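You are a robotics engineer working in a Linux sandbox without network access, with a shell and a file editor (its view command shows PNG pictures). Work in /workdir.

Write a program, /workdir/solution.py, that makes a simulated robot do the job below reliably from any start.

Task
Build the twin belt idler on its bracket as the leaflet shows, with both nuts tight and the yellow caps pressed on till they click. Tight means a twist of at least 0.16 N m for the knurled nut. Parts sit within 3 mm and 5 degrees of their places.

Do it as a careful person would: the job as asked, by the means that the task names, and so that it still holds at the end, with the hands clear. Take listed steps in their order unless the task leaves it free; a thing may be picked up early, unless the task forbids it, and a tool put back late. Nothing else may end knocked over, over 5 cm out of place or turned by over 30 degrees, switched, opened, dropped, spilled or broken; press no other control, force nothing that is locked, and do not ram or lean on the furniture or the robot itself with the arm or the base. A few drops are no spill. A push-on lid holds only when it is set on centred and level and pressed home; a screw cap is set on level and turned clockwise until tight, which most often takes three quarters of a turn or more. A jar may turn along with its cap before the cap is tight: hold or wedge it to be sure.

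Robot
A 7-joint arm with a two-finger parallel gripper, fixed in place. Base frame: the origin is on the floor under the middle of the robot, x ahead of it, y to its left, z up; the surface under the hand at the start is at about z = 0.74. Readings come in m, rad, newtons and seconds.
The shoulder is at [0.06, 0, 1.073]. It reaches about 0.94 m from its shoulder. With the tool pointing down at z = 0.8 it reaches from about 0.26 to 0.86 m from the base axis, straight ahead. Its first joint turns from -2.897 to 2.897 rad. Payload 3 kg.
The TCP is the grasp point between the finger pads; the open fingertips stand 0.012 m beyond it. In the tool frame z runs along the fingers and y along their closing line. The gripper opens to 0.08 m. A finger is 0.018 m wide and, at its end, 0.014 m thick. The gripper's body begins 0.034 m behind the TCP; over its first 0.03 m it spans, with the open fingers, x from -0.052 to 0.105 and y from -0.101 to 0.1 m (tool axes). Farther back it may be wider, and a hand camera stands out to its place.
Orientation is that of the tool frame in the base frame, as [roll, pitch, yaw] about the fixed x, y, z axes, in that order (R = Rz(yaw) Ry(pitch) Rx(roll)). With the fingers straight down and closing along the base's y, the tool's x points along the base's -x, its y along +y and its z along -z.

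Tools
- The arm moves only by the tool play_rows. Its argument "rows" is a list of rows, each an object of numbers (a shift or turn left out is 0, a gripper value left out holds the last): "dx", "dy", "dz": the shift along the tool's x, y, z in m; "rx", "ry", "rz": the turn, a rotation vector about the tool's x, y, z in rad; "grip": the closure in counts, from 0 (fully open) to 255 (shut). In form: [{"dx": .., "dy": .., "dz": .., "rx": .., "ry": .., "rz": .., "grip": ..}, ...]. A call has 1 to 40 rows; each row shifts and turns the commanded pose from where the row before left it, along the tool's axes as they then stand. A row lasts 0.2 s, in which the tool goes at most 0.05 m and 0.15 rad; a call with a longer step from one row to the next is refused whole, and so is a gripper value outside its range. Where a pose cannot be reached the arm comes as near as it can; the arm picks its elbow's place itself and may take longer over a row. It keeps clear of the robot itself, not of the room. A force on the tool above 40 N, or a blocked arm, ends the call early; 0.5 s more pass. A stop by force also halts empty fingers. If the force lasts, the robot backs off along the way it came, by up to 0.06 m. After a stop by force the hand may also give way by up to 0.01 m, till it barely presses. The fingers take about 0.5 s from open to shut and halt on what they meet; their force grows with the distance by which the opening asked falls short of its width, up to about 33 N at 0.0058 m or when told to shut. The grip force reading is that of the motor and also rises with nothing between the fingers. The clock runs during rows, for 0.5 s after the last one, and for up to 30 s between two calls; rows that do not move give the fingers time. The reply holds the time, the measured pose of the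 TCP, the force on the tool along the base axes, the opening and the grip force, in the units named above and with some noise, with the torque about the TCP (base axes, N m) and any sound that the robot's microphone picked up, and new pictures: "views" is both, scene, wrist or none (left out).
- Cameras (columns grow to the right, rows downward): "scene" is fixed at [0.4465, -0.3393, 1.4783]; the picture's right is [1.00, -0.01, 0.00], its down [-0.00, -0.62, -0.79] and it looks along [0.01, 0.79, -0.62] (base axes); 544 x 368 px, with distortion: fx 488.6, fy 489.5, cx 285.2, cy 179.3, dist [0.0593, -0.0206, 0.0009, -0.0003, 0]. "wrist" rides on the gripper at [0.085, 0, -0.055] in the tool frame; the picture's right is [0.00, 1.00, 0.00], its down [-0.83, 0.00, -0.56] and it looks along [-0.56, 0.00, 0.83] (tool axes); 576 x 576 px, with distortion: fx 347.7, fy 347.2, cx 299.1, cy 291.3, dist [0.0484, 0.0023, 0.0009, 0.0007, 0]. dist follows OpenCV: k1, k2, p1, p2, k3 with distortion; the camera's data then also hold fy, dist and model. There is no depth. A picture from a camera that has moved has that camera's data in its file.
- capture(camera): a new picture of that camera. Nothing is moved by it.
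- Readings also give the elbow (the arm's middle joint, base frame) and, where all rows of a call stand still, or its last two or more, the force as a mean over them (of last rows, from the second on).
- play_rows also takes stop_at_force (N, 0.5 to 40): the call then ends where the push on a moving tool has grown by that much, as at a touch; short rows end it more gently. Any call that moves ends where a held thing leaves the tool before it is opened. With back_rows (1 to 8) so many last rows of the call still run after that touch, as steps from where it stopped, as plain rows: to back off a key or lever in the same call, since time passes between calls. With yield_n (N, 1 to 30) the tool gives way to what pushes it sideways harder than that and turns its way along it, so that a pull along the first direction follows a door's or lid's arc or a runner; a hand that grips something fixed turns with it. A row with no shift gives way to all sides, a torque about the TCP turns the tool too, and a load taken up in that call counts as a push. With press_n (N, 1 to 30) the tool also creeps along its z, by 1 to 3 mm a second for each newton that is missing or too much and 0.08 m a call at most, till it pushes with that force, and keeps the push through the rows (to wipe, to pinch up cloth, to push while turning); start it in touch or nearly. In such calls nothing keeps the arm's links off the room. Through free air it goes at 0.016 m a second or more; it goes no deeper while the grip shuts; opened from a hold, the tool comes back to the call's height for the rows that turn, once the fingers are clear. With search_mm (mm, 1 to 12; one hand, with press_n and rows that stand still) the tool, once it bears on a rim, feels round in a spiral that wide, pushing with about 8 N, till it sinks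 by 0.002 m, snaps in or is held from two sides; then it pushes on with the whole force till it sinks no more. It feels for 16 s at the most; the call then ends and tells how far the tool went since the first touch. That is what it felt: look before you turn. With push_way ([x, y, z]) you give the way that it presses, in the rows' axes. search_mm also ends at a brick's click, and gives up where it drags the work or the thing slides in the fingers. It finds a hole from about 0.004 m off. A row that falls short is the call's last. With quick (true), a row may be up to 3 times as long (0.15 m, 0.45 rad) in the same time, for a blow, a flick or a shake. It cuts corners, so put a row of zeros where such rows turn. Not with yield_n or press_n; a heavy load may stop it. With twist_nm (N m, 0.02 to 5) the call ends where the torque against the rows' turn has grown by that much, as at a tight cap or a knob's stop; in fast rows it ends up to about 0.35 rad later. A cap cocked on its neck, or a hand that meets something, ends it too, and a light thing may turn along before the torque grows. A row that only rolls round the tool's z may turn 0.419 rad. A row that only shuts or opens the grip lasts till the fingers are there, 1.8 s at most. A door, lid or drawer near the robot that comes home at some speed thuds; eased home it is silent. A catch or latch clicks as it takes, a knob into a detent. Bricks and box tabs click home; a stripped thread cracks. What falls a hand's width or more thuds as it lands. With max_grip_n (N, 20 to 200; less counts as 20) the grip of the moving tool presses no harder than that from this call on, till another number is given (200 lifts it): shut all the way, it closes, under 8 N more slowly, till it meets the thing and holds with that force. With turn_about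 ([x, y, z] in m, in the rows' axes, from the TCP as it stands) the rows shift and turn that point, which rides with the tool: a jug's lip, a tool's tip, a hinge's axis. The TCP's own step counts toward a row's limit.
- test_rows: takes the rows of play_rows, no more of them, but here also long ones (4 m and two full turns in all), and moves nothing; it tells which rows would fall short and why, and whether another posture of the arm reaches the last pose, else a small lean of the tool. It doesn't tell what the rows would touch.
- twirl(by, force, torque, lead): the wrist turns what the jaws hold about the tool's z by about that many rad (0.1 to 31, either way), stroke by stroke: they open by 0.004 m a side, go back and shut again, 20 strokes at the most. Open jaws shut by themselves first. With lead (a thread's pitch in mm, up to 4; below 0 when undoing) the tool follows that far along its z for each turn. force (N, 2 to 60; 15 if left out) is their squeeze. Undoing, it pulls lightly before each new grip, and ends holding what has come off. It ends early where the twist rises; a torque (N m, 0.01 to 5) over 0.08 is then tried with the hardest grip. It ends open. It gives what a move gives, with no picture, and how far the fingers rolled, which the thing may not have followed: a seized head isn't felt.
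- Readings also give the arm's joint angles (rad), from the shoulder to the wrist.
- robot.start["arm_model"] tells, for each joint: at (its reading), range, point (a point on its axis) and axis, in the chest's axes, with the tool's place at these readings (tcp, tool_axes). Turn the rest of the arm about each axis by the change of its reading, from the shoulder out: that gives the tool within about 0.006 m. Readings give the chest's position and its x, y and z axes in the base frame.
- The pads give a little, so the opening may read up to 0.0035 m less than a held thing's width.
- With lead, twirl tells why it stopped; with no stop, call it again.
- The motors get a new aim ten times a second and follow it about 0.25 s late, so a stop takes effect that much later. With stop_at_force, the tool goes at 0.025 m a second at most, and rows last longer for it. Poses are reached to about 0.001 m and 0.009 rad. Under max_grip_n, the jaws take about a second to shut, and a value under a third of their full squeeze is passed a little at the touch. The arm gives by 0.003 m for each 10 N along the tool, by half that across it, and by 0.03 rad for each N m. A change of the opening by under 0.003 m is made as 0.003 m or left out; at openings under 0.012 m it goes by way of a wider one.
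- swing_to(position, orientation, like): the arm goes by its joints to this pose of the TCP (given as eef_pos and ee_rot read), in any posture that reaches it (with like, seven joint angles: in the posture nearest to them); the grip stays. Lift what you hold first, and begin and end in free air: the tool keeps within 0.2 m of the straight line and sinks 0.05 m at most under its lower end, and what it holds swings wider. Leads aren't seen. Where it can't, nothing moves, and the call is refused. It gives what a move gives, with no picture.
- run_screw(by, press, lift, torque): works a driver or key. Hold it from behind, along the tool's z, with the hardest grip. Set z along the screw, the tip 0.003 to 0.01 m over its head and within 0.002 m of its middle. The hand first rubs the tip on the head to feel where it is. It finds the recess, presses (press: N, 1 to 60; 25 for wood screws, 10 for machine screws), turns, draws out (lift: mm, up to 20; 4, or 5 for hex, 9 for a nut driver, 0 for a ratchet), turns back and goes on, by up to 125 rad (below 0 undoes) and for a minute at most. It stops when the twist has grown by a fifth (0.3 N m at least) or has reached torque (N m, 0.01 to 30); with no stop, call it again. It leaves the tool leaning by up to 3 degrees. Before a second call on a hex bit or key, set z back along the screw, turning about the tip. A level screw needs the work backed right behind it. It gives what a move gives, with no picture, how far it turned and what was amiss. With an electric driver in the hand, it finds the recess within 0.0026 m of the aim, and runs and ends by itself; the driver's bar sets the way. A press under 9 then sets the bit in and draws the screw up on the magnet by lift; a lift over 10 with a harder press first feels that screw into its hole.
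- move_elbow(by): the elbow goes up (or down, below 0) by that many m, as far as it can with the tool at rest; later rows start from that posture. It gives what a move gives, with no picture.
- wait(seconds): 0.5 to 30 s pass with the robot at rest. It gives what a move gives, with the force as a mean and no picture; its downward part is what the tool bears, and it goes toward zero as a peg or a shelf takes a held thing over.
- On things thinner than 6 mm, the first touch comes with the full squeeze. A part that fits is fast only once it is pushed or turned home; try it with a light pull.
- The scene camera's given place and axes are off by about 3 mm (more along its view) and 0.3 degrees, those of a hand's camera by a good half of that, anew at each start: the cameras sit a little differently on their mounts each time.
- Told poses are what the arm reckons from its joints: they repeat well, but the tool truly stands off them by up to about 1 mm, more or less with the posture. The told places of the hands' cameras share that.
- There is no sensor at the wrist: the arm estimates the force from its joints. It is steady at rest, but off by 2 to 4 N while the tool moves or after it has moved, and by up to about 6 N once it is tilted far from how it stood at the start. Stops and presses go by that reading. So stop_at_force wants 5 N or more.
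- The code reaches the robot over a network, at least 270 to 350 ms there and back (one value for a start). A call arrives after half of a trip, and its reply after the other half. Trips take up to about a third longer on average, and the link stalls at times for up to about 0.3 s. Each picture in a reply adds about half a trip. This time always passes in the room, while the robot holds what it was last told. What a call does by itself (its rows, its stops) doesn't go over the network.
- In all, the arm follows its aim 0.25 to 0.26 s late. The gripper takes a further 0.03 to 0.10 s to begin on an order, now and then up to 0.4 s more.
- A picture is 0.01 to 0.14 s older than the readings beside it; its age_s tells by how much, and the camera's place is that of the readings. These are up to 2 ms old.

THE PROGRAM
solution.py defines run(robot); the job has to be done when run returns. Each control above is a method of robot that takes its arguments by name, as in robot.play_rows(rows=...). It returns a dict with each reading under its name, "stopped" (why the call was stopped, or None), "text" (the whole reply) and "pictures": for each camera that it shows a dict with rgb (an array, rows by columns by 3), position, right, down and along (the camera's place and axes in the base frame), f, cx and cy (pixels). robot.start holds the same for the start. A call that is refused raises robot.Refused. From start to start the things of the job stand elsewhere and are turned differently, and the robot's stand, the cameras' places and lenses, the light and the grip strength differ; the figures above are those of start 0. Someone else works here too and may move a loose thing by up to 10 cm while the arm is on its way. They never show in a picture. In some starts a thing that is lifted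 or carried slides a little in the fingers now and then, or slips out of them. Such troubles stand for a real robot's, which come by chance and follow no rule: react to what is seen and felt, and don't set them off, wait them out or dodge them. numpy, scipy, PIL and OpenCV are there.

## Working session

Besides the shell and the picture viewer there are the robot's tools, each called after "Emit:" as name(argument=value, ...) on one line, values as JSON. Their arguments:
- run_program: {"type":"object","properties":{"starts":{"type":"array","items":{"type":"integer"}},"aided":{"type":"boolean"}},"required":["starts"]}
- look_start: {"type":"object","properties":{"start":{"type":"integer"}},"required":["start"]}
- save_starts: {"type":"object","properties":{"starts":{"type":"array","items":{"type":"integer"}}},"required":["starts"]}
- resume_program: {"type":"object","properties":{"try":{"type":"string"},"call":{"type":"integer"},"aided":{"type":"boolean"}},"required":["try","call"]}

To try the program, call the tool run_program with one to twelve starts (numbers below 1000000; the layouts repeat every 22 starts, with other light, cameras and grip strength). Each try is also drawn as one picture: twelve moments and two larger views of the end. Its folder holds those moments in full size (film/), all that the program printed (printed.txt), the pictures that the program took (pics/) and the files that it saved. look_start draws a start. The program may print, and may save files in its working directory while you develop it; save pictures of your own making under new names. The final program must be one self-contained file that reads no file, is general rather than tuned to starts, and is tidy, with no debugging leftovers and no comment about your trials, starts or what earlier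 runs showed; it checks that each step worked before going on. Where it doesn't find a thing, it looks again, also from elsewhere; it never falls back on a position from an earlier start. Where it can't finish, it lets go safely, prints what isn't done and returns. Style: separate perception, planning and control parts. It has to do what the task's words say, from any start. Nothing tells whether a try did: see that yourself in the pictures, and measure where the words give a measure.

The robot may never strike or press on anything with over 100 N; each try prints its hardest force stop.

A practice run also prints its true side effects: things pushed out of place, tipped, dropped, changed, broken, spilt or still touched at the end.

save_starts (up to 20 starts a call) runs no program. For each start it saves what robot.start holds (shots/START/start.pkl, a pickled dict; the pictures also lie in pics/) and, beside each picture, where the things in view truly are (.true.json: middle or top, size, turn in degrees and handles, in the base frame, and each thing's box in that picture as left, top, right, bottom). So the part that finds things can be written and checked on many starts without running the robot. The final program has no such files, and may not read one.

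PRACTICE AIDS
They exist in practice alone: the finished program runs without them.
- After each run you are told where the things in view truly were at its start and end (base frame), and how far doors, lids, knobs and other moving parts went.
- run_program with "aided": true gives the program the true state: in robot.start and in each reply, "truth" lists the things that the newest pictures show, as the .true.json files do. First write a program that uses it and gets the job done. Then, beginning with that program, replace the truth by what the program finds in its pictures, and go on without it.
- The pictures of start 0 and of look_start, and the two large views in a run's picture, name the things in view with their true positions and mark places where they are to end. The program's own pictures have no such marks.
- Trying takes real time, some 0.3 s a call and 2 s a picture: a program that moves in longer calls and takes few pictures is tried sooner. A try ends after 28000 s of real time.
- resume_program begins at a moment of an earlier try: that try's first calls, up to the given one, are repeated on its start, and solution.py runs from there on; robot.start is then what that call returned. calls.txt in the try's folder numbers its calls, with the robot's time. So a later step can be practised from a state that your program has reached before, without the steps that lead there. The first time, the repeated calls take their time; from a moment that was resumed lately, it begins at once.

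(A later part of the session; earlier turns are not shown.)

Emit:
run_program(starts=[564,565,566,567,568,569,570,571,572,573,577,580])

```text
start 564: the program ran to its end; ended at 986 s after 335 calls; force stops 0; side effects: none; picture: runs/052_start564/film.png
truly, at the start (base frame, m): spacer ring middle [0.112, 0.68, 0.753], turned -32.0 degrees; ball bearing middle [0.148, 0.752, 0.753], turned -32.0 degrees; ball bearing middle [0.253, 0.686, 0.753], turned -32.0 degrees; distance tube middle [0.213, 0.616, 0.755], turned -32.0 degrees; plain pulley middle [0.673, 0.397, 0.764], turned -57.0 degrees; dust shield middle [0.605, 0.352, 0.753], turned -57.0 degrees; rubber mount middle [0.231, 0.794, 0.758], turned -32.0 degrees; mount liner middle [0.777, 0.261, 0.761], turned -57.0 degrees; spacer ring middle [0.162, 0.648, 0.753], turned -32.0 degrees; ball bearing middle [0.2, 0.719, 0.753], turned -32.0 degrees; ball bearing middle [0.305, 0.652, 0.753], turned -32.0 degrees; distance tube middle [0.26, 0.586, 0.755], turned -32.0 degrees; ribbed pulley middle [0.723, 0.322, 0.764], turned -57.0 degrees; dust shield middle [0.651, 0.281, 0.753], turned -57.0 degrees; rubber mount middle [0.307, 0.746, 0.758], turned -32.0 degrees; mount liner middle [0.726, 0.228, 0.761], turned -57.0 degrees
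truly, at the end (base frame, m): plain pulley middle [0.458, 0.588, 0.789], turned -34.0 degrees; dust shield middle [0.458, 0.588, 0.811], turned -33.0 degrees; rubber mount middle [0.554, 0.492, 0.76], turned -29.0 degrees; mount liner middle [0.554, 0.492, 0.766], turned -20.0 degrees; ribbed pulley middle [0.517, 0.529, 0.789], turned -33.0 degrees; dust shield middle [0.517, 0.529, 0.811], turned -34.0 degrees; rubber mount middle [0.421, 0.625, 0.76], turned 178.0 degrees; mount liner middle [0.421, 0.624, 0.766], turned -44.0 degrees; knurled nut middle [0.458, 0.588, 0.823], turned -29.0 degrees; thread cap middle [0.458, 0.588, 0.836], turned -20.0 degrees; knurled nut middle [0.517, 0.529, 0.823], turned -28.0 degrees; thread cap middle [0.517, 0.529, 0.836], turned -24.0 degrees; idler bracket middle [0.488, 0.558, 0.793], turned -45.0 degrees; idler leaflet middle [0.681, 0.674, 0.873], turned -42.0 degrees; pulley parts board middle [0.652, 0.287, 0.75], turned -57.0 degrees; bearing parts board middle [0.224, 0.698, 0.744], turned -32.0 degrees
left rubber mount: the rubber mount is not on its seat
right rubber mount: the rubber mount slipped out of the fingers
The idler is built: both nuts are tight and both caps have clicked.

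start 565: the program ran to its end; ended at 910 s after 308 calls; force stops 0; side effects: none; picture: runs/052_start565/film.png
truly, at the start (base frame, m): spacer ring middle [0.117, 0.709, 0.753], turned -35.0 degrees; ball bearing middle [0.155, 0.779, 0.753], turned -35.0 degrees; ball bearing middle [0.257, 0.709, 0.753], turned -35.0 degrees; distance tube middle [0.215, 0.641, 0.755], turned -35.0 degrees; plain pulley middle [0.705, 0.409, 0.764], turned -46.0 degrees; dust shield middle [0.647, 0.351, 0.753], turned -46.0 degrees; rubber mount middle [0.24, 0.818, 0.758], turned -35.0 degrees; mount liner middle [0.833, 0.296, 0.761], turned -46.0 degrees; spacer ring middle [0.166, 0.675, 0.753], turned -35.0 degrees; ball bearing middle [0.206, 0.744, 0.753], turned -35.0 degrees; ball bearing middle [0.308, 0.673, 0.753], turned -35.0 degrees; distance tube middle [0.26, 0.609, 0.755], turned -35.0 degrees; ribbed pulley middle [0.768, 0.344, 0.764], turned -46.0 degrees; dust shield middle [0.706, 0.291, 0.753], turned -46.0 degrees; rubber mount middle [0.314, 0.767, 0.758], turned -35.0 degrees; mount liner middle [0.79, 0.254, 0.761], turned -46.0 degrees
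truly, at the end (base frame, m): plain pulley middle [0.458, 0.589, 0.789], turned -22.0 degrees; dust shield middle [0.458, 0.589, 0.811], turned -21.0 degrees; rubber mount middle [0.553, 0.492, 0.76], turned -52.0 degrees; mount liner middle [0.553, 0.492, 0.766], turned -14.0 degrees; ribbed pulley middle [0.517, 0.529, 0.789], turned -25.0 degrees; dust shield middle [0.517, 0.529, 0.811], turned -19.0 degrees; rubber mount middle [0.422, 0.625, 0.76], turned -83.0 degrees; mount liner middle [0.422, 0.625, 0.766], turned -37.0 degrees; knurled nut middle [0.458, 0.589, 0.823], turned -20.0 degrees; thread cap middle [0.458, 0.589, 0.836], turned -10.0 degrees; knurled nut middle [0.517, 0.529, 0.823], turned -21.0 degrees; thread cap middle [0.517, 0.529, 0.836], turned -8.0 degrees; idler bracket middle [0.488, 0.559, 0.793], turned -45.0 degrees; idler leaflet middle [0.599, 0.744, 0.873], turned -46.0 degrees; pulley parts board middle [0.705, 0.297, 0.75], turned -46.0 degrees; bearing parts board middle [0.229, 0.722, 0.744], turned -35.0 degrees
right bearing: the bearing is no longer where it was
right ribbed pulley: the ribbed pulley slipped out of the fingers
The idler is built: both nuts are tight and both caps have clicked.

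start 566: the program ran to its end; ended at 895 s after 314 calls; force stops 0; side effects: none; picture: runs/052_start566/film.png
truly, at the start (base frame, m): spacer ring middle [0.119, 0.708, 0.753], turned -26.0 degrees; ball bearing middle [0.147, 0.783, 0.753], turned -26.0 degrees; ball bearing middle [0.258, 0.728, 0.753], turned -26.0 degrees; distance tube middle [0.227, 0.655, 0.755], turned -26.0 degrees; plain pulley middle [0.645, 0.386, 0.764], turned -34.0 degrees; dust shield middle [0.599, 0.319, 0.753], turned -34.0 degrees; rubber mount middle [0.225, 0.834, 0.758], turned -26.0 degrees; mount liner middle [0.792, 0.3, 0.761], turned -34.0 degrees; spacer ring middle [0.173, 0.681, 0.753], turned -26.0 degrees; ball bearing middle [0.203, 0.756, 0.753], turned -26.0 degrees; ball bearing middle [0.314, 0.701, 0.753], turned -26.0 degrees; distance tube middle [0.276, 0.631, 0.755], turned -26.0 degrees; ribbed pulley middle [0.72, 0.335, 0.764], turned -34.0 degrees; dust shield middle [0.669, 0.271, 0.753], turned -34.0 degrees; rubber mount middle [0.306, 0.794, 0.758], turned -26.0 degrees; mount liner middle [0.758, 0.251, 0.761], turned -34.0 degrees
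truly, at the end (base frame, m): plain pulley middle [0.458, 0.589, 0.789], turned -12.0 degrees; dust shield middle [0.458, 0.589, 0.811], turned -10.0 degrees; rubber mount middle [0.553, 0.492, 0.76], turned -43.0 degrees; mount liner middle [0.421, 0.626, 0.766], turned -26.0 degrees; ribbed pulley middle [0.517, 0.529, 0.789], turned -13.0 degrees; dust shield middle [0.517, 0.529, 0.811], turned -6.0 degrees; rubber mount middle [0.421, 0.626, 0.76], turned -74.0 degrees; mount liner middle [0.553, 0.492, 0.766], turned 3.0 degrees; knurled nut middle [0.458, 0.589, 0.823], turned -8.0 degrees; thread cap middle [0.458, 0.589, 0.836], turned 4.0 degrees; knurled nut middle [0.517, 0.529, 0.823], turned -8.0 degrees; thread cap middle [0.517, 0.529, 0.836], turned 1.0 degrees; idler bracket middle [0.488, 0.559, 0.793], turned -45.0 degrees; idler leaflet middle [0.658, 0.74, 0.873], turned -53.0 degrees; pulley parts board middle [0.667, 0.277, 0.75], turned -34.0 degrees; bearing parts board middle [0.228, 0.738, 0.744], turned -26.0 degrees
left bearing: the bearing slipped out of the fingers
right ribbed pulley: the ribbed pulley slipped out of the fingers
The idler is built: both nuts are tight and both caps have clicked.

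start 567: the program ran to its end; ended at 859 s after 306 calls; force stops 0; side effects: none; picture: runs/052_start567/film.png
truly, at the start (base frame, m): spacer ring middle [0.117, 0.704, 0.753], turned -24.0 degrees; ball bearing middle [0.142, 0.78, 0.753], turned -24.0 degrees; ball bearing middle [0.255, 0.729, 0.753], turned -24.0 degrees; distance tube middle [0.226, 0.655, 0.755], turned -24.0 degrees; plain pulley middle [0.691, 0.44, 0.764], turned -45.0 degrees; dust shield middle [0.633, 0.382, 0.753], turned -45.0 degrees; rubber mount middle [0.219, 0.833, 0.758], turned -24.0 degrees; mount liner middle [0.819, 0.328, 0.761], turned -45.0 degrees; spacer ring middle [0.171, 0.679, 0.753], turned -24.0 degrees; ball bearing middle [0.199, 0.755, 0.753], turned -24.0 degrees; ball bearing middle [0.312, 0.704, 0.753], turned -24.0 degrees; distance tube middle [0.276, 0.632, 0.755], turned -24.0 degrees; ribbed pulley middle [0.754, 0.376, 0.764], turned -45.0 degrees; dust shield middle [0.693, 0.322, 0.753], turned -45.0 degrees; rubber mount middle [0.301, 0.796, 0.758], turned -24.0 degrees; mount liner middle [0.777, 0.286, 0.761], turned -45.0 degrees
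truly, at the end (base frame, m): plain pulley middle [0.458, 0.589, 0.789], turned -27.0 degrees; dust shield middle [0.458, 0.589, 0.811], turned -23.0 degrees; rubber mount middle [0.554, 0.493, 0.76], turned -38.0 degrees; mount liner middle [0.554, 0.493, 0.766], turned -8.0 degrees; ribbed pulley middle [0.517, 0.53, 0.789], turned -25.0 degrees; dust shield middle [0.517, 0.529, 0.811], turned -23.0 degrees; rubber mount middle [0.422, 0.625, 0.76], turned -73.0 degrees; mount liner middle [0.422, 0.625, 0.766], turned -36.0 degrees; knurled nut middle [0.458, 0.589, 0.823], turned -23.0 degrees; thread cap middle [0.458, 0.589, 0.836], turned -12.0 degrees; knurled nut middle [0.517, 0.529, 0.823], turned -24.0 degrees; thread cap middle [0.517, 0.529, 0.836], turned -15.0 degrees; idler bracket middle [0.488, 0.559, 0.793], turned -45.0 degrees; idler leaflet middle [0.59, 0.799, 0.873], turned -46.0 degrees; pulley parts board middle [0.692, 0.329, 0.75], turned -45.0 degrees; bearing parts board middle [0.225, 0.737, 0.744], turned -24.0 degrees
left plain pulley: the plain pulley slipped out of the fingers
The idler is built: both nuts are tight and both caps have clicked.

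start 568: the program ran to its end; ended at 764 s after 286 calls; force stops 0; side effects: none; picture: runs/052_start568/film.png
truly, at the start (base frame, m): spacer ring middle [0.089, 0.785, 0.753], turned -65.0 degrees; ball bearing middle [0.158, 0.826, 0.753], turned -65.0 degrees; ball bearing middle [0.21, 0.713, 0.753], turned -65.0 degrees; distance tube middle [0.139, 0.676, 0.755], turned -65.0 degrees; plain pulley middle [0.699, 0.379, 0.764], turned -67.0 degrees; dust shield middle [0.624, 0.346, 0.753], turned -67.0 degrees; rubber mount middle [0.251, 0.816, 0.758], turned -65.0 degrees; mount liner middle [0.778, 0.228, 0.761], turned -67.0 degrees; spacer ring middle [0.114, 0.731, 0.753], turned -65.0 degrees; ball bearing middle [0.184, 0.77, 0.753], turned -65.0 degrees; ball bearing middle [0.236, 0.657, 0.753], turned -65.0 degrees; distance tube middle [0.162, 0.626, 0.755], turned -65.0 degrees; ribbed pulley middle [0.735, 0.297, 0.764], turned -67.0 degrees; dust shield middle [0.658, 0.268, 0.753], turned -67.0 degrees; rubber mount middle [0.289, 0.734, 0.758], turned -65.0 degrees; mount liner middle [0.723, 0.204, 0.761], turned -67.0 degrees
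truly, at the end (base frame, m): plain pulley middle [0.459, 0.589, 0.789], turned -39.0 degrees; dust shield middle [0.458, 0.589, 0.811], turned -42.0 degrees; rubber mount middle [0.554, 0.492, 0.76], turned -83.0 degrees; mount liner middle [0.554, 0.492, 0.766], turned -29.0 degrees; ribbed pulley middle [0.517, 0.529, 0.789], turned -41.0 degrees; dust shield middle [0.517, 0.529, 0.811], turned -42.0 degrees; rubber mount middle [0.422, 0.625, 0.76], turned -115.0 degrees; mount liner middle [0.422, 0.625, 0.766], turned -52.0 degrees; knurled nut middle [0.458, 0.589, 0.823], turned -44.0 degrees; thread cap middle [0.458, 0.589, 0.836], turned -32.0 degrees; knurled nut middle [0.517, 0.529, 0.823], turned -47.0 degrees; thread cap middle [0.517, 0.529, 0.836], turned -33.0 degrees; idler bracket middle [0.488, 0.559, 0.793], turned -45.0 degrees; idler leaflet middle [0.635, 0.781, 0.873], turned -42.0 degrees; pulley parts board middle [0.66, 0.275, 0.75], turned -67.0 degrees; bearing parts board middle [0.192, 0.739, 0.744], turned -65.0 degrees
right bearing: the bearing slipped out of the fingers
The idler is built: both nuts are tight and both caps have clicked.

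start 569: the program ran to its end; ended at 964 s after 334 calls; force stops 0; side effects: none; picture: runs/052_start569/film.png
truly, at the start (base frame, m): spacer ring middle [0.105, 0.665, 0.753], turned -18.0 degrees; ball bearing middle [0.122, 0.744, 0.753], turned -18.0 degrees; ball bearing middle [0.24, 0.706, 0.753], turned -18.0 degrees; distance tube middle [0.219, 0.628, 0.755], turned -18.0 degrees; plain pulley middle [0.649, 0.427, 0.764], turned -48.0 degrees; dust shield middle [0.588, 0.373, 0.753], turned -48.0 degrees; rubber mount middle [0.192, 0.805, 0.758], turned -18.0 degrees; mount liner middle [0.772, 0.309, 0.761], turned -48.0 degrees; spacer ring middle [0.162, 0.647, 0.753], turned -18.0 degrees; ball bearing middle [0.181, 0.725, 0.753], turned -18.0 degrees; ball bearing middle [0.299, 0.687, 0.753], turned -18.0 degrees; distance tube middle [0.271, 0.611, 0.755], turned -18.0 degrees; ribbed pulley middle [0.709, 0.36, 0.764], turned -48.0 degrees; dust shield middle [0.645, 0.309, 0.753], turned -48.0 degrees; rubber mount middle [0.278, 0.777, 0.758], turned -18.0 degrees; mount liner middle [0.727, 0.269, 0.761], turned -48.0 degrees
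truly, at the end (base frame, m): plain pulley middle [0.458, 0.588, 0.789], turned -28.0 degrees; dust shield middle [0.458, 0.588, 0.811], turned -28.0 degrees; rubber mount middle [0.554, 0.492, 0.76], turned -37.0 degrees; mount liner middle [0.554, 0.492, 0.766], turned -15.0 degrees; ribbed pulley middle [0.518, 0.529, 0.789], turned -28.0 degrees; dust shield middle [0.518, 0.529, 0.811], turned -27.0 degrees; rubber mount middle [0.422, 0.625, 0.76], turned -64.0 degrees; mount liner middle [0.422, 0.624, 0.766], turned -40.0 degrees; knurled nut middle [0.459, 0.588, 0.823], turned -28.0 degrees; thread cap middle [0.459, 0.588, 0.836], turned -21.0 degrees; knurled nut middle [0.518, 0.528, 0.823], turned -28.0 degrees; thread cap middle [0.518, 0.528, 0.836], turned -3.0 degrees; idler bracket middle [0.488, 0.558, 0.793], turned -45.0 degrees; idler leaflet middle [0.694, 0.646, 0.873], turned -46.0 degrees; pulley parts board middle [0.645, 0.316, 0.75], turned -48.0 degrees; bearing parts board middle [0.209, 0.71, 0.744], turned -18.0 degrees
left bearing: the bearing slipped out of the fingers
right shield: the shield slipped out of the fingers
right cap: the cap slipped out of the fingers
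The idler is built: both nuts are tight and both caps have clicked.

start 570: the program ran to its end; ended at 854 s after 314 calls; force stops 0; side effects: none; picture: runs/052_start570/film.png
truly, at the start (base frame, m): spacer ring middle [0.124, 0.684, 0.753], turned -28.0 degrees; ball bearing middle [0.154, 0.759, 0.753], turned -28.0 degrees; ball bearing middle [0.264, 0.7, 0.753], turned -28.0 degrees; distance tube middle [0.23, 0.628, 0.755], turned -28.0 degrees; plain pulley middle [0.708, 0.391, 0.764], turned -59.0 degrees; dust shield middle [0.638, 0.349, 0.753], turned -59.0 degrees; rubber mount middle [0.235, 0.807, 0.758], turned -28.0 degrees; mount liner middle [0.806, 0.251, 0.761], turned -59.0 degrees; spacer ring middle [0.177, 0.656, 0.753], turned -28.0 degrees; ball bearing middle [0.209, 0.73, 0.753], turned -28.0 degrees; ball bearing middle [0.318, 0.671, 0.753], turned -28.0 degrees; distance tube middle [0.278, 0.602, 0.755], turned -28.0 degrees; ribbed pulley middle [0.754, 0.314, 0.764], turned -59.0 degrees; dust shield middle [0.681, 0.276, 0.753], turned -59.0 degrees; rubber mount middle [0.314, 0.764, 0.758], turned -28.0 degrees; mount liner middle [0.754, 0.22, 0.761], turned -59.0 degrees
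truly, at the end (base frame, m): plain pulley middle [0.458, 0.589, 0.789], turned -36.0 degrees; dust shield middle [0.458, 0.589, 0.811], turned -34.0 degrees; rubber mount middle [0.554, 0.492, 0.76], turned -45.0 degrees; mount liner middle [0.554, 0.492, 0.766], turned -174.0 degrees; ribbed pulley middle [0.517, 0.529, 0.789], turned -34.0 degrees; dust shield middle [0.517, 0.529, 0.811], turned -33.0 degrees; rubber mount middle [0.422, 0.625, 0.76], turned -75.0 degrees; mount liner middle [0.422, 0.625, 0.766], turned -45.0 degrees; knurled nut middle [0.458, 0.589, 0.823], turned -36.0 degrees; thread cap middle [0.458, 0.589, 0.836], turned -24.0 degrees; knurled nut middle [0.517, 0.529, 0.823], turned -37.0 degrees; thread cap middle [0.517, 0.529, 0.836], turned -25.0 degrees; idler bracket middle [0.488, 0.559, 0.793], turned -45.0 degrees; idler leaflet middle [0.632, 0.755, 0.873], turned -55.0 degrees; pulley parts board middle [0.682, 0.282, 0.75], turned -59.0 degrees; bearing parts board middle [0.234, 0.711, 0.744], turned -28.0 degrees
right liner: the liner slipped out of the fingers
left plain pulley: the plain pulley slipped out of the fingers
The idler is built: both nuts are tight and both caps have clicked.

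start 571: the program ran to its end; ended at 756 s after 285 calls; force stops 0; side effects: none; picture: runs/052_start571/film.png
truly, at the start (base frame, m): spacer ring middle [0.061, 0.699, 0.753], turned -46.0 degrees; ball bearing middle [0.113, 0.761, 0.753], turned -46.0 degrees; ball bearing middle [0.199, 0.672, 0.753], turned -46.0 degrees; distance tube middle [0.144, 0.613, 0.755], turned -46.0 degrees; plain pulley middle [0.73, 0.437, 0.764], turned -43.0 degrees; dust shield middle [0.674, 0.376, 0.753], turned -43.0 degrees; rubber mount middle [0.204, 0.782, 0.758], turned -46.0 degrees; mount liner middle [0.863, 0.33, 0.761], turned -43.0 degrees; spacer ring middle [0.102, 0.656, 0.753], turned -46.0 degrees; ball bearing middle [0.156, 0.716, 0.753], turned -46.0 degrees; ball bearing middle [0.242, 0.627, 0.753], turned -46.0 degrees; distance tube middle [0.182, 0.574, 0.755], turned -46.0 degrees; ribbed pulley middle [0.796, 0.376, 0.764], turned -43.0 degrees; dust shield middle [0.736, 0.319, 0.753], turned -43.0 degrees; rubber mount middle [0.266, 0.717, 0.758], turned -46.0 degrees; mount liner middle [0.822, 0.286, 0.761], turned -43.0 degrees
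truly, at the end (base frame, m): plain pulley middle [0.459, 0.588, 0.789], turned -20.0 degrees; dust shield middle [0.458, 0.588, 0.811], turned -18.0 degrees; rubber mount middle [0.554, 0.492, 0.76], turned -65.0 degrees; mount liner middle [0.554, 0.492, 0.766], turned -13.0 degrees; ribbed pulley middle [0.518, 0.529, 0.789], turned -21.0 degrees; dust shield middle [0.517, 0.529, 0.811], turned -19.0 degrees; rubber mount middle [0.422, 0.625, 0.76], turned -99.0 degrees; mount liner middle [0.422, 0.625, 0.766], turned -32.0 degrees; knurled nut middle [0.458, 0.588, 0.823], turned -18.0 degrees; thread cap middle [0.458, 0.588, 0.836], turned -8.0 degrees; knurled nut middle [0.517, 0.529, 0.823], turned -19.0 degrees; thread cap middle [0.517, 0.529, 0.836], turned -10.0 degrees; idler bracket middle [0.488, 0.559, 0.793], turned -45.0 degrees; idler leaflet middle [0.568, 0.751, 0.873], turned -53.0 degrees; pulley parts board middle [0.736, 0.325, 0.75], turned -43.0 degrees; bearing parts board middle [0.174, 0.69, 0.744], turned -46.0 degrees
The idler is built: both nuts are tight and both caps have clicked.

start 572: the program ran to its end; ended at 893 s after 306 calls; force stops 0; side effects: none; picture: runs/052_start572/film.png
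truly, at the start (base frame, m): spacer ring middle [0.086, 0.781, 0.753], turned -63.0 degrees; ball bearing middle [0.154, 0.824, 0.753], turned -63.0 degrees; ball bearing middle [0.209, 0.713, 0.753], turned -63.0 degrees; distance tube middle [0.139, 0.674, 0.755], turned -63.0 degrees; plain pulley middle [0.732, 0.394, 0.764], turned -69.0 degrees; dust shield middle [0.655, 0.364, 0.753], turned -69.0 degrees; rubber mount middle [0.247, 0.817, 0.758], turned -63.0 degrees; mount liner middle [0.805, 0.24, 0.761], turned -69.0 degrees; spacer ring middle [0.113, 0.727, 0.753], turned -63.0 degrees; ball bearing middle [0.181, 0.769, 0.753], turned -63.0 degrees; ball bearing middle [0.237, 0.658, 0.753], turned -63.0 degrees; distance tube middle [0.164, 0.625, 0.755], turned -63.0 degrees; ribbed pulley middle [0.765, 0.31, 0.764], turned -69.0 degrees; dust shield middle [0.686, 0.284, 0.753], turned -69.0 degrees; rubber mount middle [0.287, 0.736, 0.758], turned -63.0 degrees; mount liner middle [0.749, 0.218, 0.761], turned -69.0 degrees
truly, at the end (base frame, m): plain pulley middle [0.458, 0.588, 0.789], turned -43.0 degrees; dust shield middle [0.458, 0.588, 0.811], turned -44.0 degrees; rubber mount middle [0.554, 0.492, 0.76], turned -80.0 degrees; mount liner middle [0.554, 0.492, 0.766], turned -30.0 degrees; ribbed pulley middle [0.517, 0.529, 0.789], turned -43.0 degrees; dust shield middle [0.517, 0.529, 0.811], turned -49.0 degrees; rubber mount middle [0.421, 0.625, 0.76], turned -111.0 degrees; mount liner middle [0.421, 0.625, 0.766], turned -51.0 degrees; knurled nut middle [0.458, 0.588, 0.823], turned -46.0 degrees; thread cap middle [0.458, 0.588, 0.836], turned -35.0 degrees; knurled nut middle [0.517, 0.529, 0.823], turned -47.0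 degrees; thread cap middle [0.517, 0.529, 0.836], turned -36.0 degrees; idler bracket middle [0.487, 0.559, 0.793], turned -45.0 degrees; idler leaflet middle [0.624, 0.783, 0.873], turned -48.0 degrees; pulley parts board middle [0.688, 0.291, 0.75], turned -69.0 degrees; bearing parts board middle [0.191, 0.739, 0.744], turned -63.0 degrees
right bearing: the bearing slipped out of the fingers
right shield: the shield slipped out of the fingers
The idler is built: both nuts are tight and both caps have clicked.

start 573: the program ran to its end; ended at 716 s after 183 calls; force stops 0; side effects: none; picture: runs/052_start573/film.png
truly, at the start (base frame, m): spacer ring middle [0.103, 0.747, 0.753], turned -44.0 degrees; ball bearing middle [0.153, 0.81, 0.753], turned -44.0 degrees; ball bearing middle [0.242, 0.725, 0.753], turned -44.0 degrees; distance tube middle [0.19, 0.664, 0.755], turned -44.0 degrees; plain pulley middle [0.646, 0.423, 0.764], turned -46.0 degrees; dust shield middle [0.586, 0.366, 0.753], turned -46.0 degrees; rubber mount middle [0.243, 0.835, 0.758], turned -44.0 degrees; mount liner middle [0.772, 0.308, 0.761], turned -46.0 degrees; spacer ring middle [0.147, 0.706, 0.753], turned -44.0 degrees; ball bearing middle [0.198, 0.768, 0.753], turned -44.0 degrees; ball bearing middle [0.287, 0.682, 0.753], turned -44.0 degrees; distance tube middle [0.23, 0.626, 0.755], turned -44.0 degrees; ribbed pulley middle [0.708, 0.358, 0.764], turned -46.0 degrees; dust shield middle [0.645, 0.305, 0.753], turned -46.0 degrees; rubber mount middle [0.308, 0.773, 0.758], turned -44.0 degrees; mount liner middle [0.728, 0.267, 0.761], turned -46.0 degrees
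truly, at the end (base frame, m): ball bearing middle [0.518, 0.529, 0.801], turned -78.0 degrees; plain pulley middle [0.458, 0.588, 0.789], turned -27.0 degrees; dust shield middle [0.458, 0.588, 0.811], turned -26.0 degrees; rubber mount middle [0.554, 0.492, 0.76], turned -60.0 degrees; mount liner middle [0.554, 0.492, 0.766], turned -13.0 degrees; ribbed pulley middle [0.518, 0.529, 0.789], turned -26.0 degrees; dust shield middle [0.604, 0.358, 0.753], turned -82.0 degrees; rubber mount middle [0.422, 0.625, 0.76], turned -90.0 degrees; knurled nut middle [0.525, 0.324, 0.754], turned -46.0 degrees; thread cap middle [0.612, 0.232, 0.755], turned -46.0 degrees; knurled nut middle [0.569, 0.278, 0.754], turned -46.0 degrees; thread cap middle [0.65, 0.192, 0.755], turned -46.0 degrees; pulley parts board middle [0.644, 0.311, 0.75], turned -46.0 degrees; idler bracket middle [0.488, 0.559, 0.793], turned -45.0 degrees; idler leaflet middle [0.726, 0.604, 0.873], turned -39.0 degrees
right shield: the shield slipped out of the fingers
right shield: the hand cannot get at the shield
right shield: the hand cannot get at the shield
right shield: the hand cannot get at the shield
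right shield: the hand cannot get at the shield
right shield: the hand cannot get at the shield
Stopped: the right shield cannot be fitted. Not fitted: right shield, left nut, right nut, left cap, right cap.

start 577: the program ran to its end; ended at 883 s after 303 calls; force stops 0; side effects: none; picture: runs/052_start577/film.png
truly, at the start (base frame, m): spacer ring middle [0.658, 0.501, 0.753], turned -113.0 degrees; ball bearing middle [0.734, 0.476, 0.753], turned -113.0 degrees; ball bearing middle [0.685, 0.363, 0.753], turned -113.0 degrees; distance tube middle [0.61, 0.391, 0.755], turned -113.0 degrees; plain pulley middle [0.711, -0.178, 0.764], turned -100.0 degrees; dust shield middle [0.63, -0.164, 0.753], turned -100.0 degrees; rubber mount middle [0.789, 0.4, 0.758], turned -113.0 degrees; mount liner middle [0.692, -0.348, 0.761], turned -100.0 degrees; spacer ring middle [0.634, 0.446, 0.753], turned -113.0 degrees; ball bearing middle [0.71, 0.419, 0.753], turned -113.0 degrees; ball bearing middle [0.66, 0.306, 0.753], turned -113.0 degrees; distance tube middle [0.588, 0.34, 0.755], turned -113.0 degrees; ribbed pulley middle [0.695, -0.267, 0.764], turned -100.0 degrees; dust shield middle [0.615, -0.247, 0.753], turned -100.0 degrees; rubber mount middle [0.753, 0.318, 0.758], turned -113.0 degrees; mount liner middle [0.633, -0.337, 0.761], turned -100.0 degrees
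truly, at the end (base frame, m): plain pulley middle [0.74, 0.092, 0.789], turned -77.0 degrees; dust shield middle [0.74, 0.091, 0.811], turned -77.0 degrees; rubber mount middle [0.739, -0.044, 0.76], turned -124.0 degrees; mount liner middle [0.74, 0.143, 0.766], turned -125.0 degrees; ribbed pulley middle [0.74, 0.008, 0.789], turned -77.0 degrees; dust shield middle [0.74, 0.007, 0.811], turned -76.0 degrees; rubber mount middle [0.74, 0.143, 0.76], turned -155.0 degrees; mount liner middle [0.739, -0.044, 0.766], turned -57.0 degrees; knurled nut middle [0.74, 0.092, 0.823], turned -77.0 degrees; thread cap middle [0.74, 0.092, 0.836], turned -64.0 degrees; knurled nut middle [0.74, 0.008, 0.823], turned -77.0 degrees; thread cap middle [0.74, 0.008, 0.836], turned -68.0 degrees; idler bracket middle [0.74, 0.05, 0.793], turned -90.0 degrees; idler leaflet middle [0.95, -0.082, 0.873], turned -97.0 degrees; pulley parts board middle [0.62, -0.243, 0.75], turned -100.0 degrees; bearing parts board middle [0.693, 0.393, 0.744], turned -113.0 degrees
left liner: the liner slipped out of the fingers
The idler is built: both nuts are tight and both caps have clicked.

start 580: the program ran to its end; ended at 874 s after 307 calls; force stops 0; side effects: none; picture: runs/052_start580/film.png
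truly, at the start (base frame, m): spacer ring middle [0.631, 0.476, 0.753], turned -100.0 degrees; ball bearing middle [0.711, 0.469, 0.753], turned -100.0 degrees; ball bearing middle [0.689, 0.347, 0.753], turned -100.0 degrees; distance tube middle [0.609, 0.358, 0.755], turned -100.0 degrees; plain pulley middle [0.809, -0.166, 0.764], turned -83.0 degrees; dust shield middle [0.727, -0.176, 0.753], turned -83.0 degrees; rubber mount middle [0.781, 0.408, 0.758], turned -100.0 degrees; mount liner middle [0.841, -0.334, 0.761], turned -83.0 degrees; spacer ring middle [0.62, 0.417, 0.753], turned -100.0 degrees; ball bearing middle [0.7, 0.408, 0.753], turned -100.0 degrees; ball bearing middle [0.678, 0.286, 0.753], turned -100.0 degrees; distance tube middle [0.599, 0.304, 0.755], turned -100.0 degrees; ribbed pulley middle [0.819, -0.256, 0.764], turned -83.0 degrees; dust shield middle [0.737, -0.26, 0.753], turned -83.0 degrees; rubber mount middle [0.765, 0.319, 0.758], turned -100.0 degrees; mount liner middle [0.781, -0.341, 0.761], turned -83.0 degrees
truly, at the end (base frame, m): plain pulley middle [0.74, 0.092, 0.789], turned -66.0 degrees; dust shield middle [0.74, 0.092, 0.811], turned -60.0 degrees; rubber mount middle [0.74, -0.044, 0.76], turned -113.0 degrees; mount liner middle [0.74, -0.044, 0.766], turned -44.0 degrees; ribbed pulley middle [0.74, 0.007, 0.789], turned -64.0 degrees; dust shield middle [0.739, 0.008, 0.811], turned -61.0 degrees; rubber mount middle [0.74, 0.143, 0.76], turned -144.0 degrees; mount liner middle [0.74, 0.143, 0.766], turned -65.0 degrees; knurled nut middle [0.74, 0.092, 0.823], turned -59.0 degrees; thread cap middle [0.74, 0.092, 0.836], turned -49.0 degrees; knurled nut middle [0.74, 0.008, 0.823], turned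 -61.0 degrees; thread cap middle [0.74, 0.008, 0.836], turned -52.0 degrees; idler bracket middle [0.74, 0.05, 0.793], turned -90.0 degrees; idler leaflet middle [1.01, -0.021, 0.873], turned -88.0 degrees; pulley parts board middle [0.741, -0.255, 0.75], turned -83.0 degrees; bearing parts board middle [0.689, 0.379, 0.744], turned -100.0 degrees
left bearing: the bearing slipped out of the fingers
The idler is built: both nuts are tight and both caps have clicked.
```

```bash
cd /workdir && ls runs/052_start573/pics | grep wrist.png | tail -28 | tr -d '_wrist.png' | tr '\n' ' '; echo; ls runs/052_start564/pics | grep wrist.png | head -40 | tr -d '_wrist.png' | tr '\n' ' '; python3 - <<'E'
import cv2,numpy as np,glob
a=sorted(glob.glob('runs/052_start573/pics/*wrist.png'))[-3:]
b=sorted(glob.glob('runs/052_start564/pics/*wrist.png'))[11:20]
ims=[]
for f in a+b:
    im=cv2.resize(cv2.imread(f)[::-1,::-1],(400,400),interpolation=cv2.INTER_AREA); cv2.putText(im,f[14:17]+' #'+f[-13:-10],(3,14),0,.5,(255,0,255),1); ims.append(im)
cv2.imwrite('pics/a.png',np.vstack([np.hstack(ims[k:k+4]) for k in range(0,12,4)]))
E
```

```text
193 194 196 197 198 200 201 202 204 205 206 208 209 210 211 212 213 215 216 217 218 219 220 222 223 224 225 226 
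000 001 002 004 005 007 008 010 011 013 014 018 020 025 027 029 030 031 033 034 035 037 041 048 049 051 052 056 057 062 063 067 068 070 071 074 076 077 078 079 
```

View /workdir/pics/a.png

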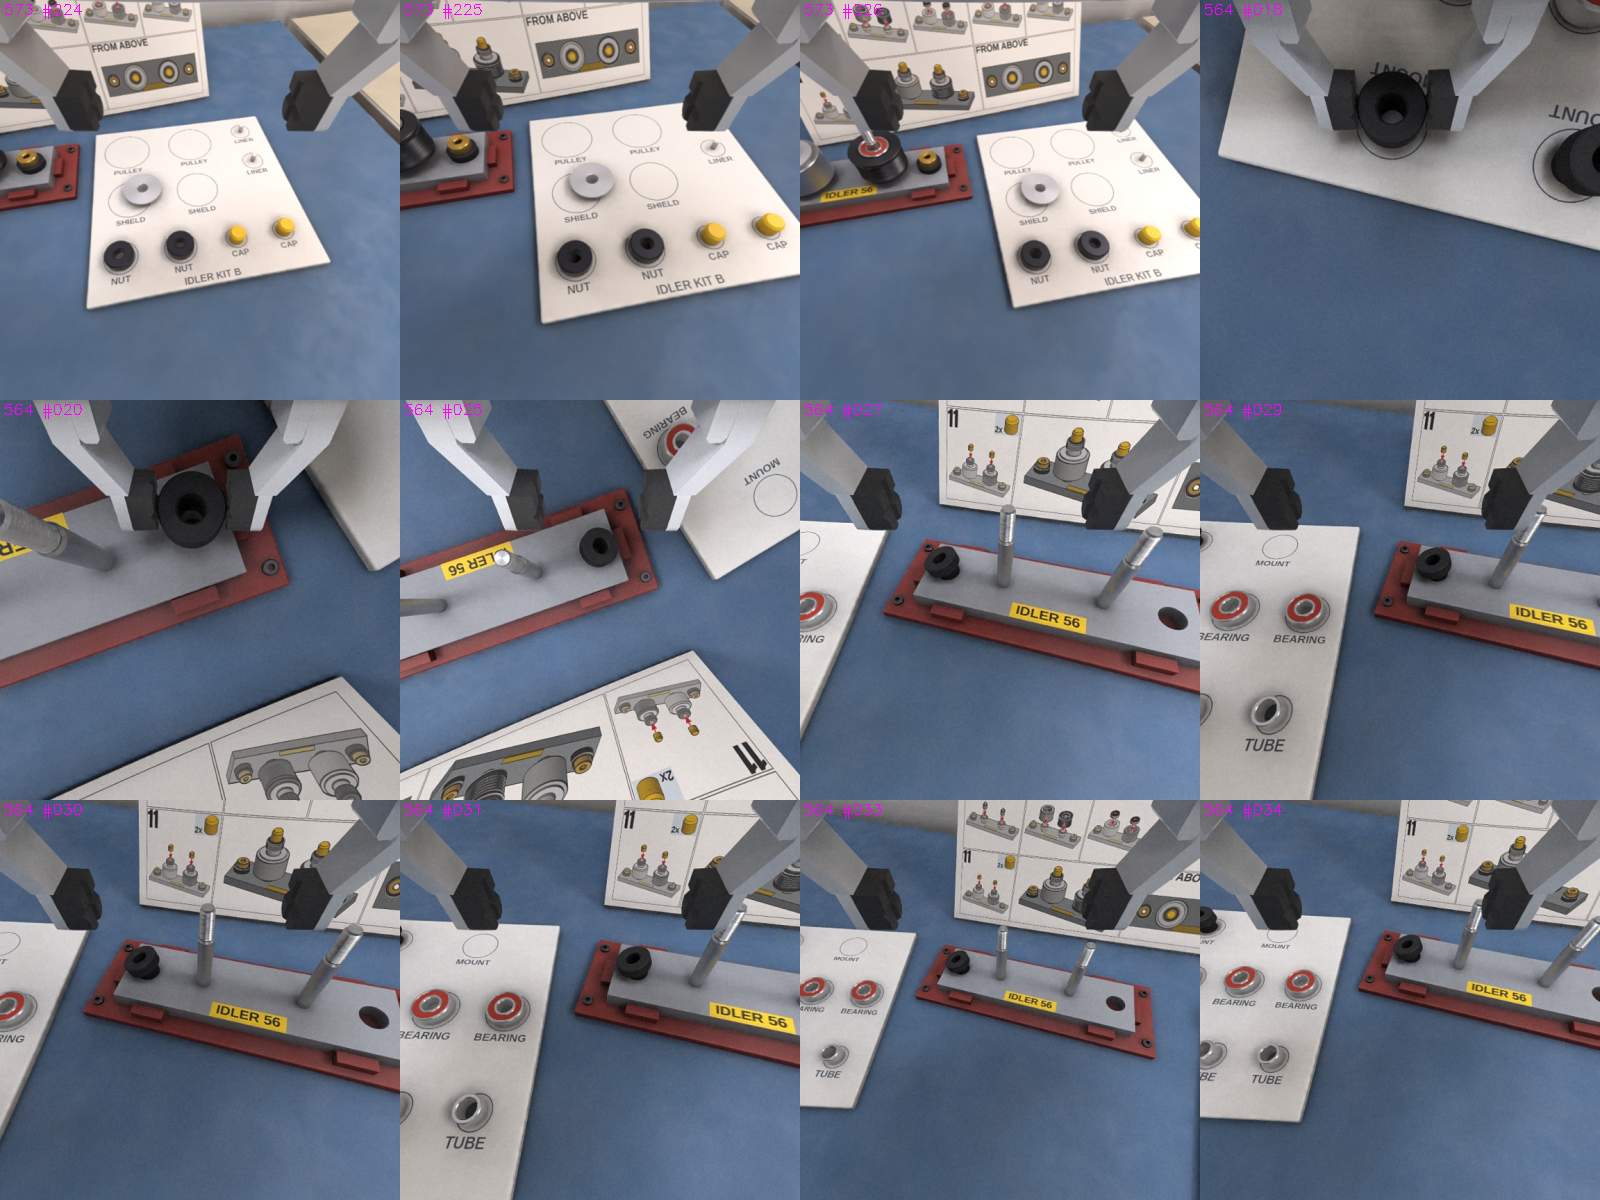

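```bash
cd /workdir && md5sum solution.py final_052.py && wc -l solution.py && awk 'length>120' solution.py | wc -l && ls && ls src dev | head -120
```

```text
9456a48190de34e7a1e84e908df67355  solution.py
9456a48190de34e7a1e84e908df67355  final_052.py
1813 solution.py
0
dev
final_038.py
final_049.py
final_052.py
pics
runs
shots
solution.py
src
src_bak1
src_bak2
src_bak3
src_bak4
src_bak5
src_bak6
start0
dev:
ba.py
ba1.py
build.sh
cal.pkl
cam.py
catch.py
clean.sh
collect.py
d1.py
e1.py
e2.py
e3.py
e4.py
e5.py
e6.py
e60.py
e61.py
e62.py
e63.py
e64.py
e65.py
e66.py
e7.py
e8.py
e9.py
ed.py
edit_tmp.py
exlib.py
exp.sh
expo.py
falls.py
hand.py
knurl.py
leaf.py
lib.py
liner.py
mg.py
mkset.py
mkset2.py
mkset3.py
mont.py
prof.py
proxy.py
raw.py
rec.py
rounds.py
rz.py
rz2.py
show.py
story.py
sum.py
survey.pkl
t_cal.py
t_cap.py
t_col.py
t_col2.py
t_find.py
t_find2.py
t_fit.py
t_flat.py
t_flat2.py
t_low.py
t_order.py
t_plan.py
t_score.py
t_spot.py
t_stray.py
t_stray2.py
t_stray3.py
t_stray4.py
tags.py
tune.py
v1.py
v10.py
v2.py
v3.py
v4.py
v5.py
v6.py
v7.py
v8.py
v9.py
x8.npy

src:
00_model.py
10_view.py
20_parts.py
30_plan.py
40_arm.py
50_job.py
```

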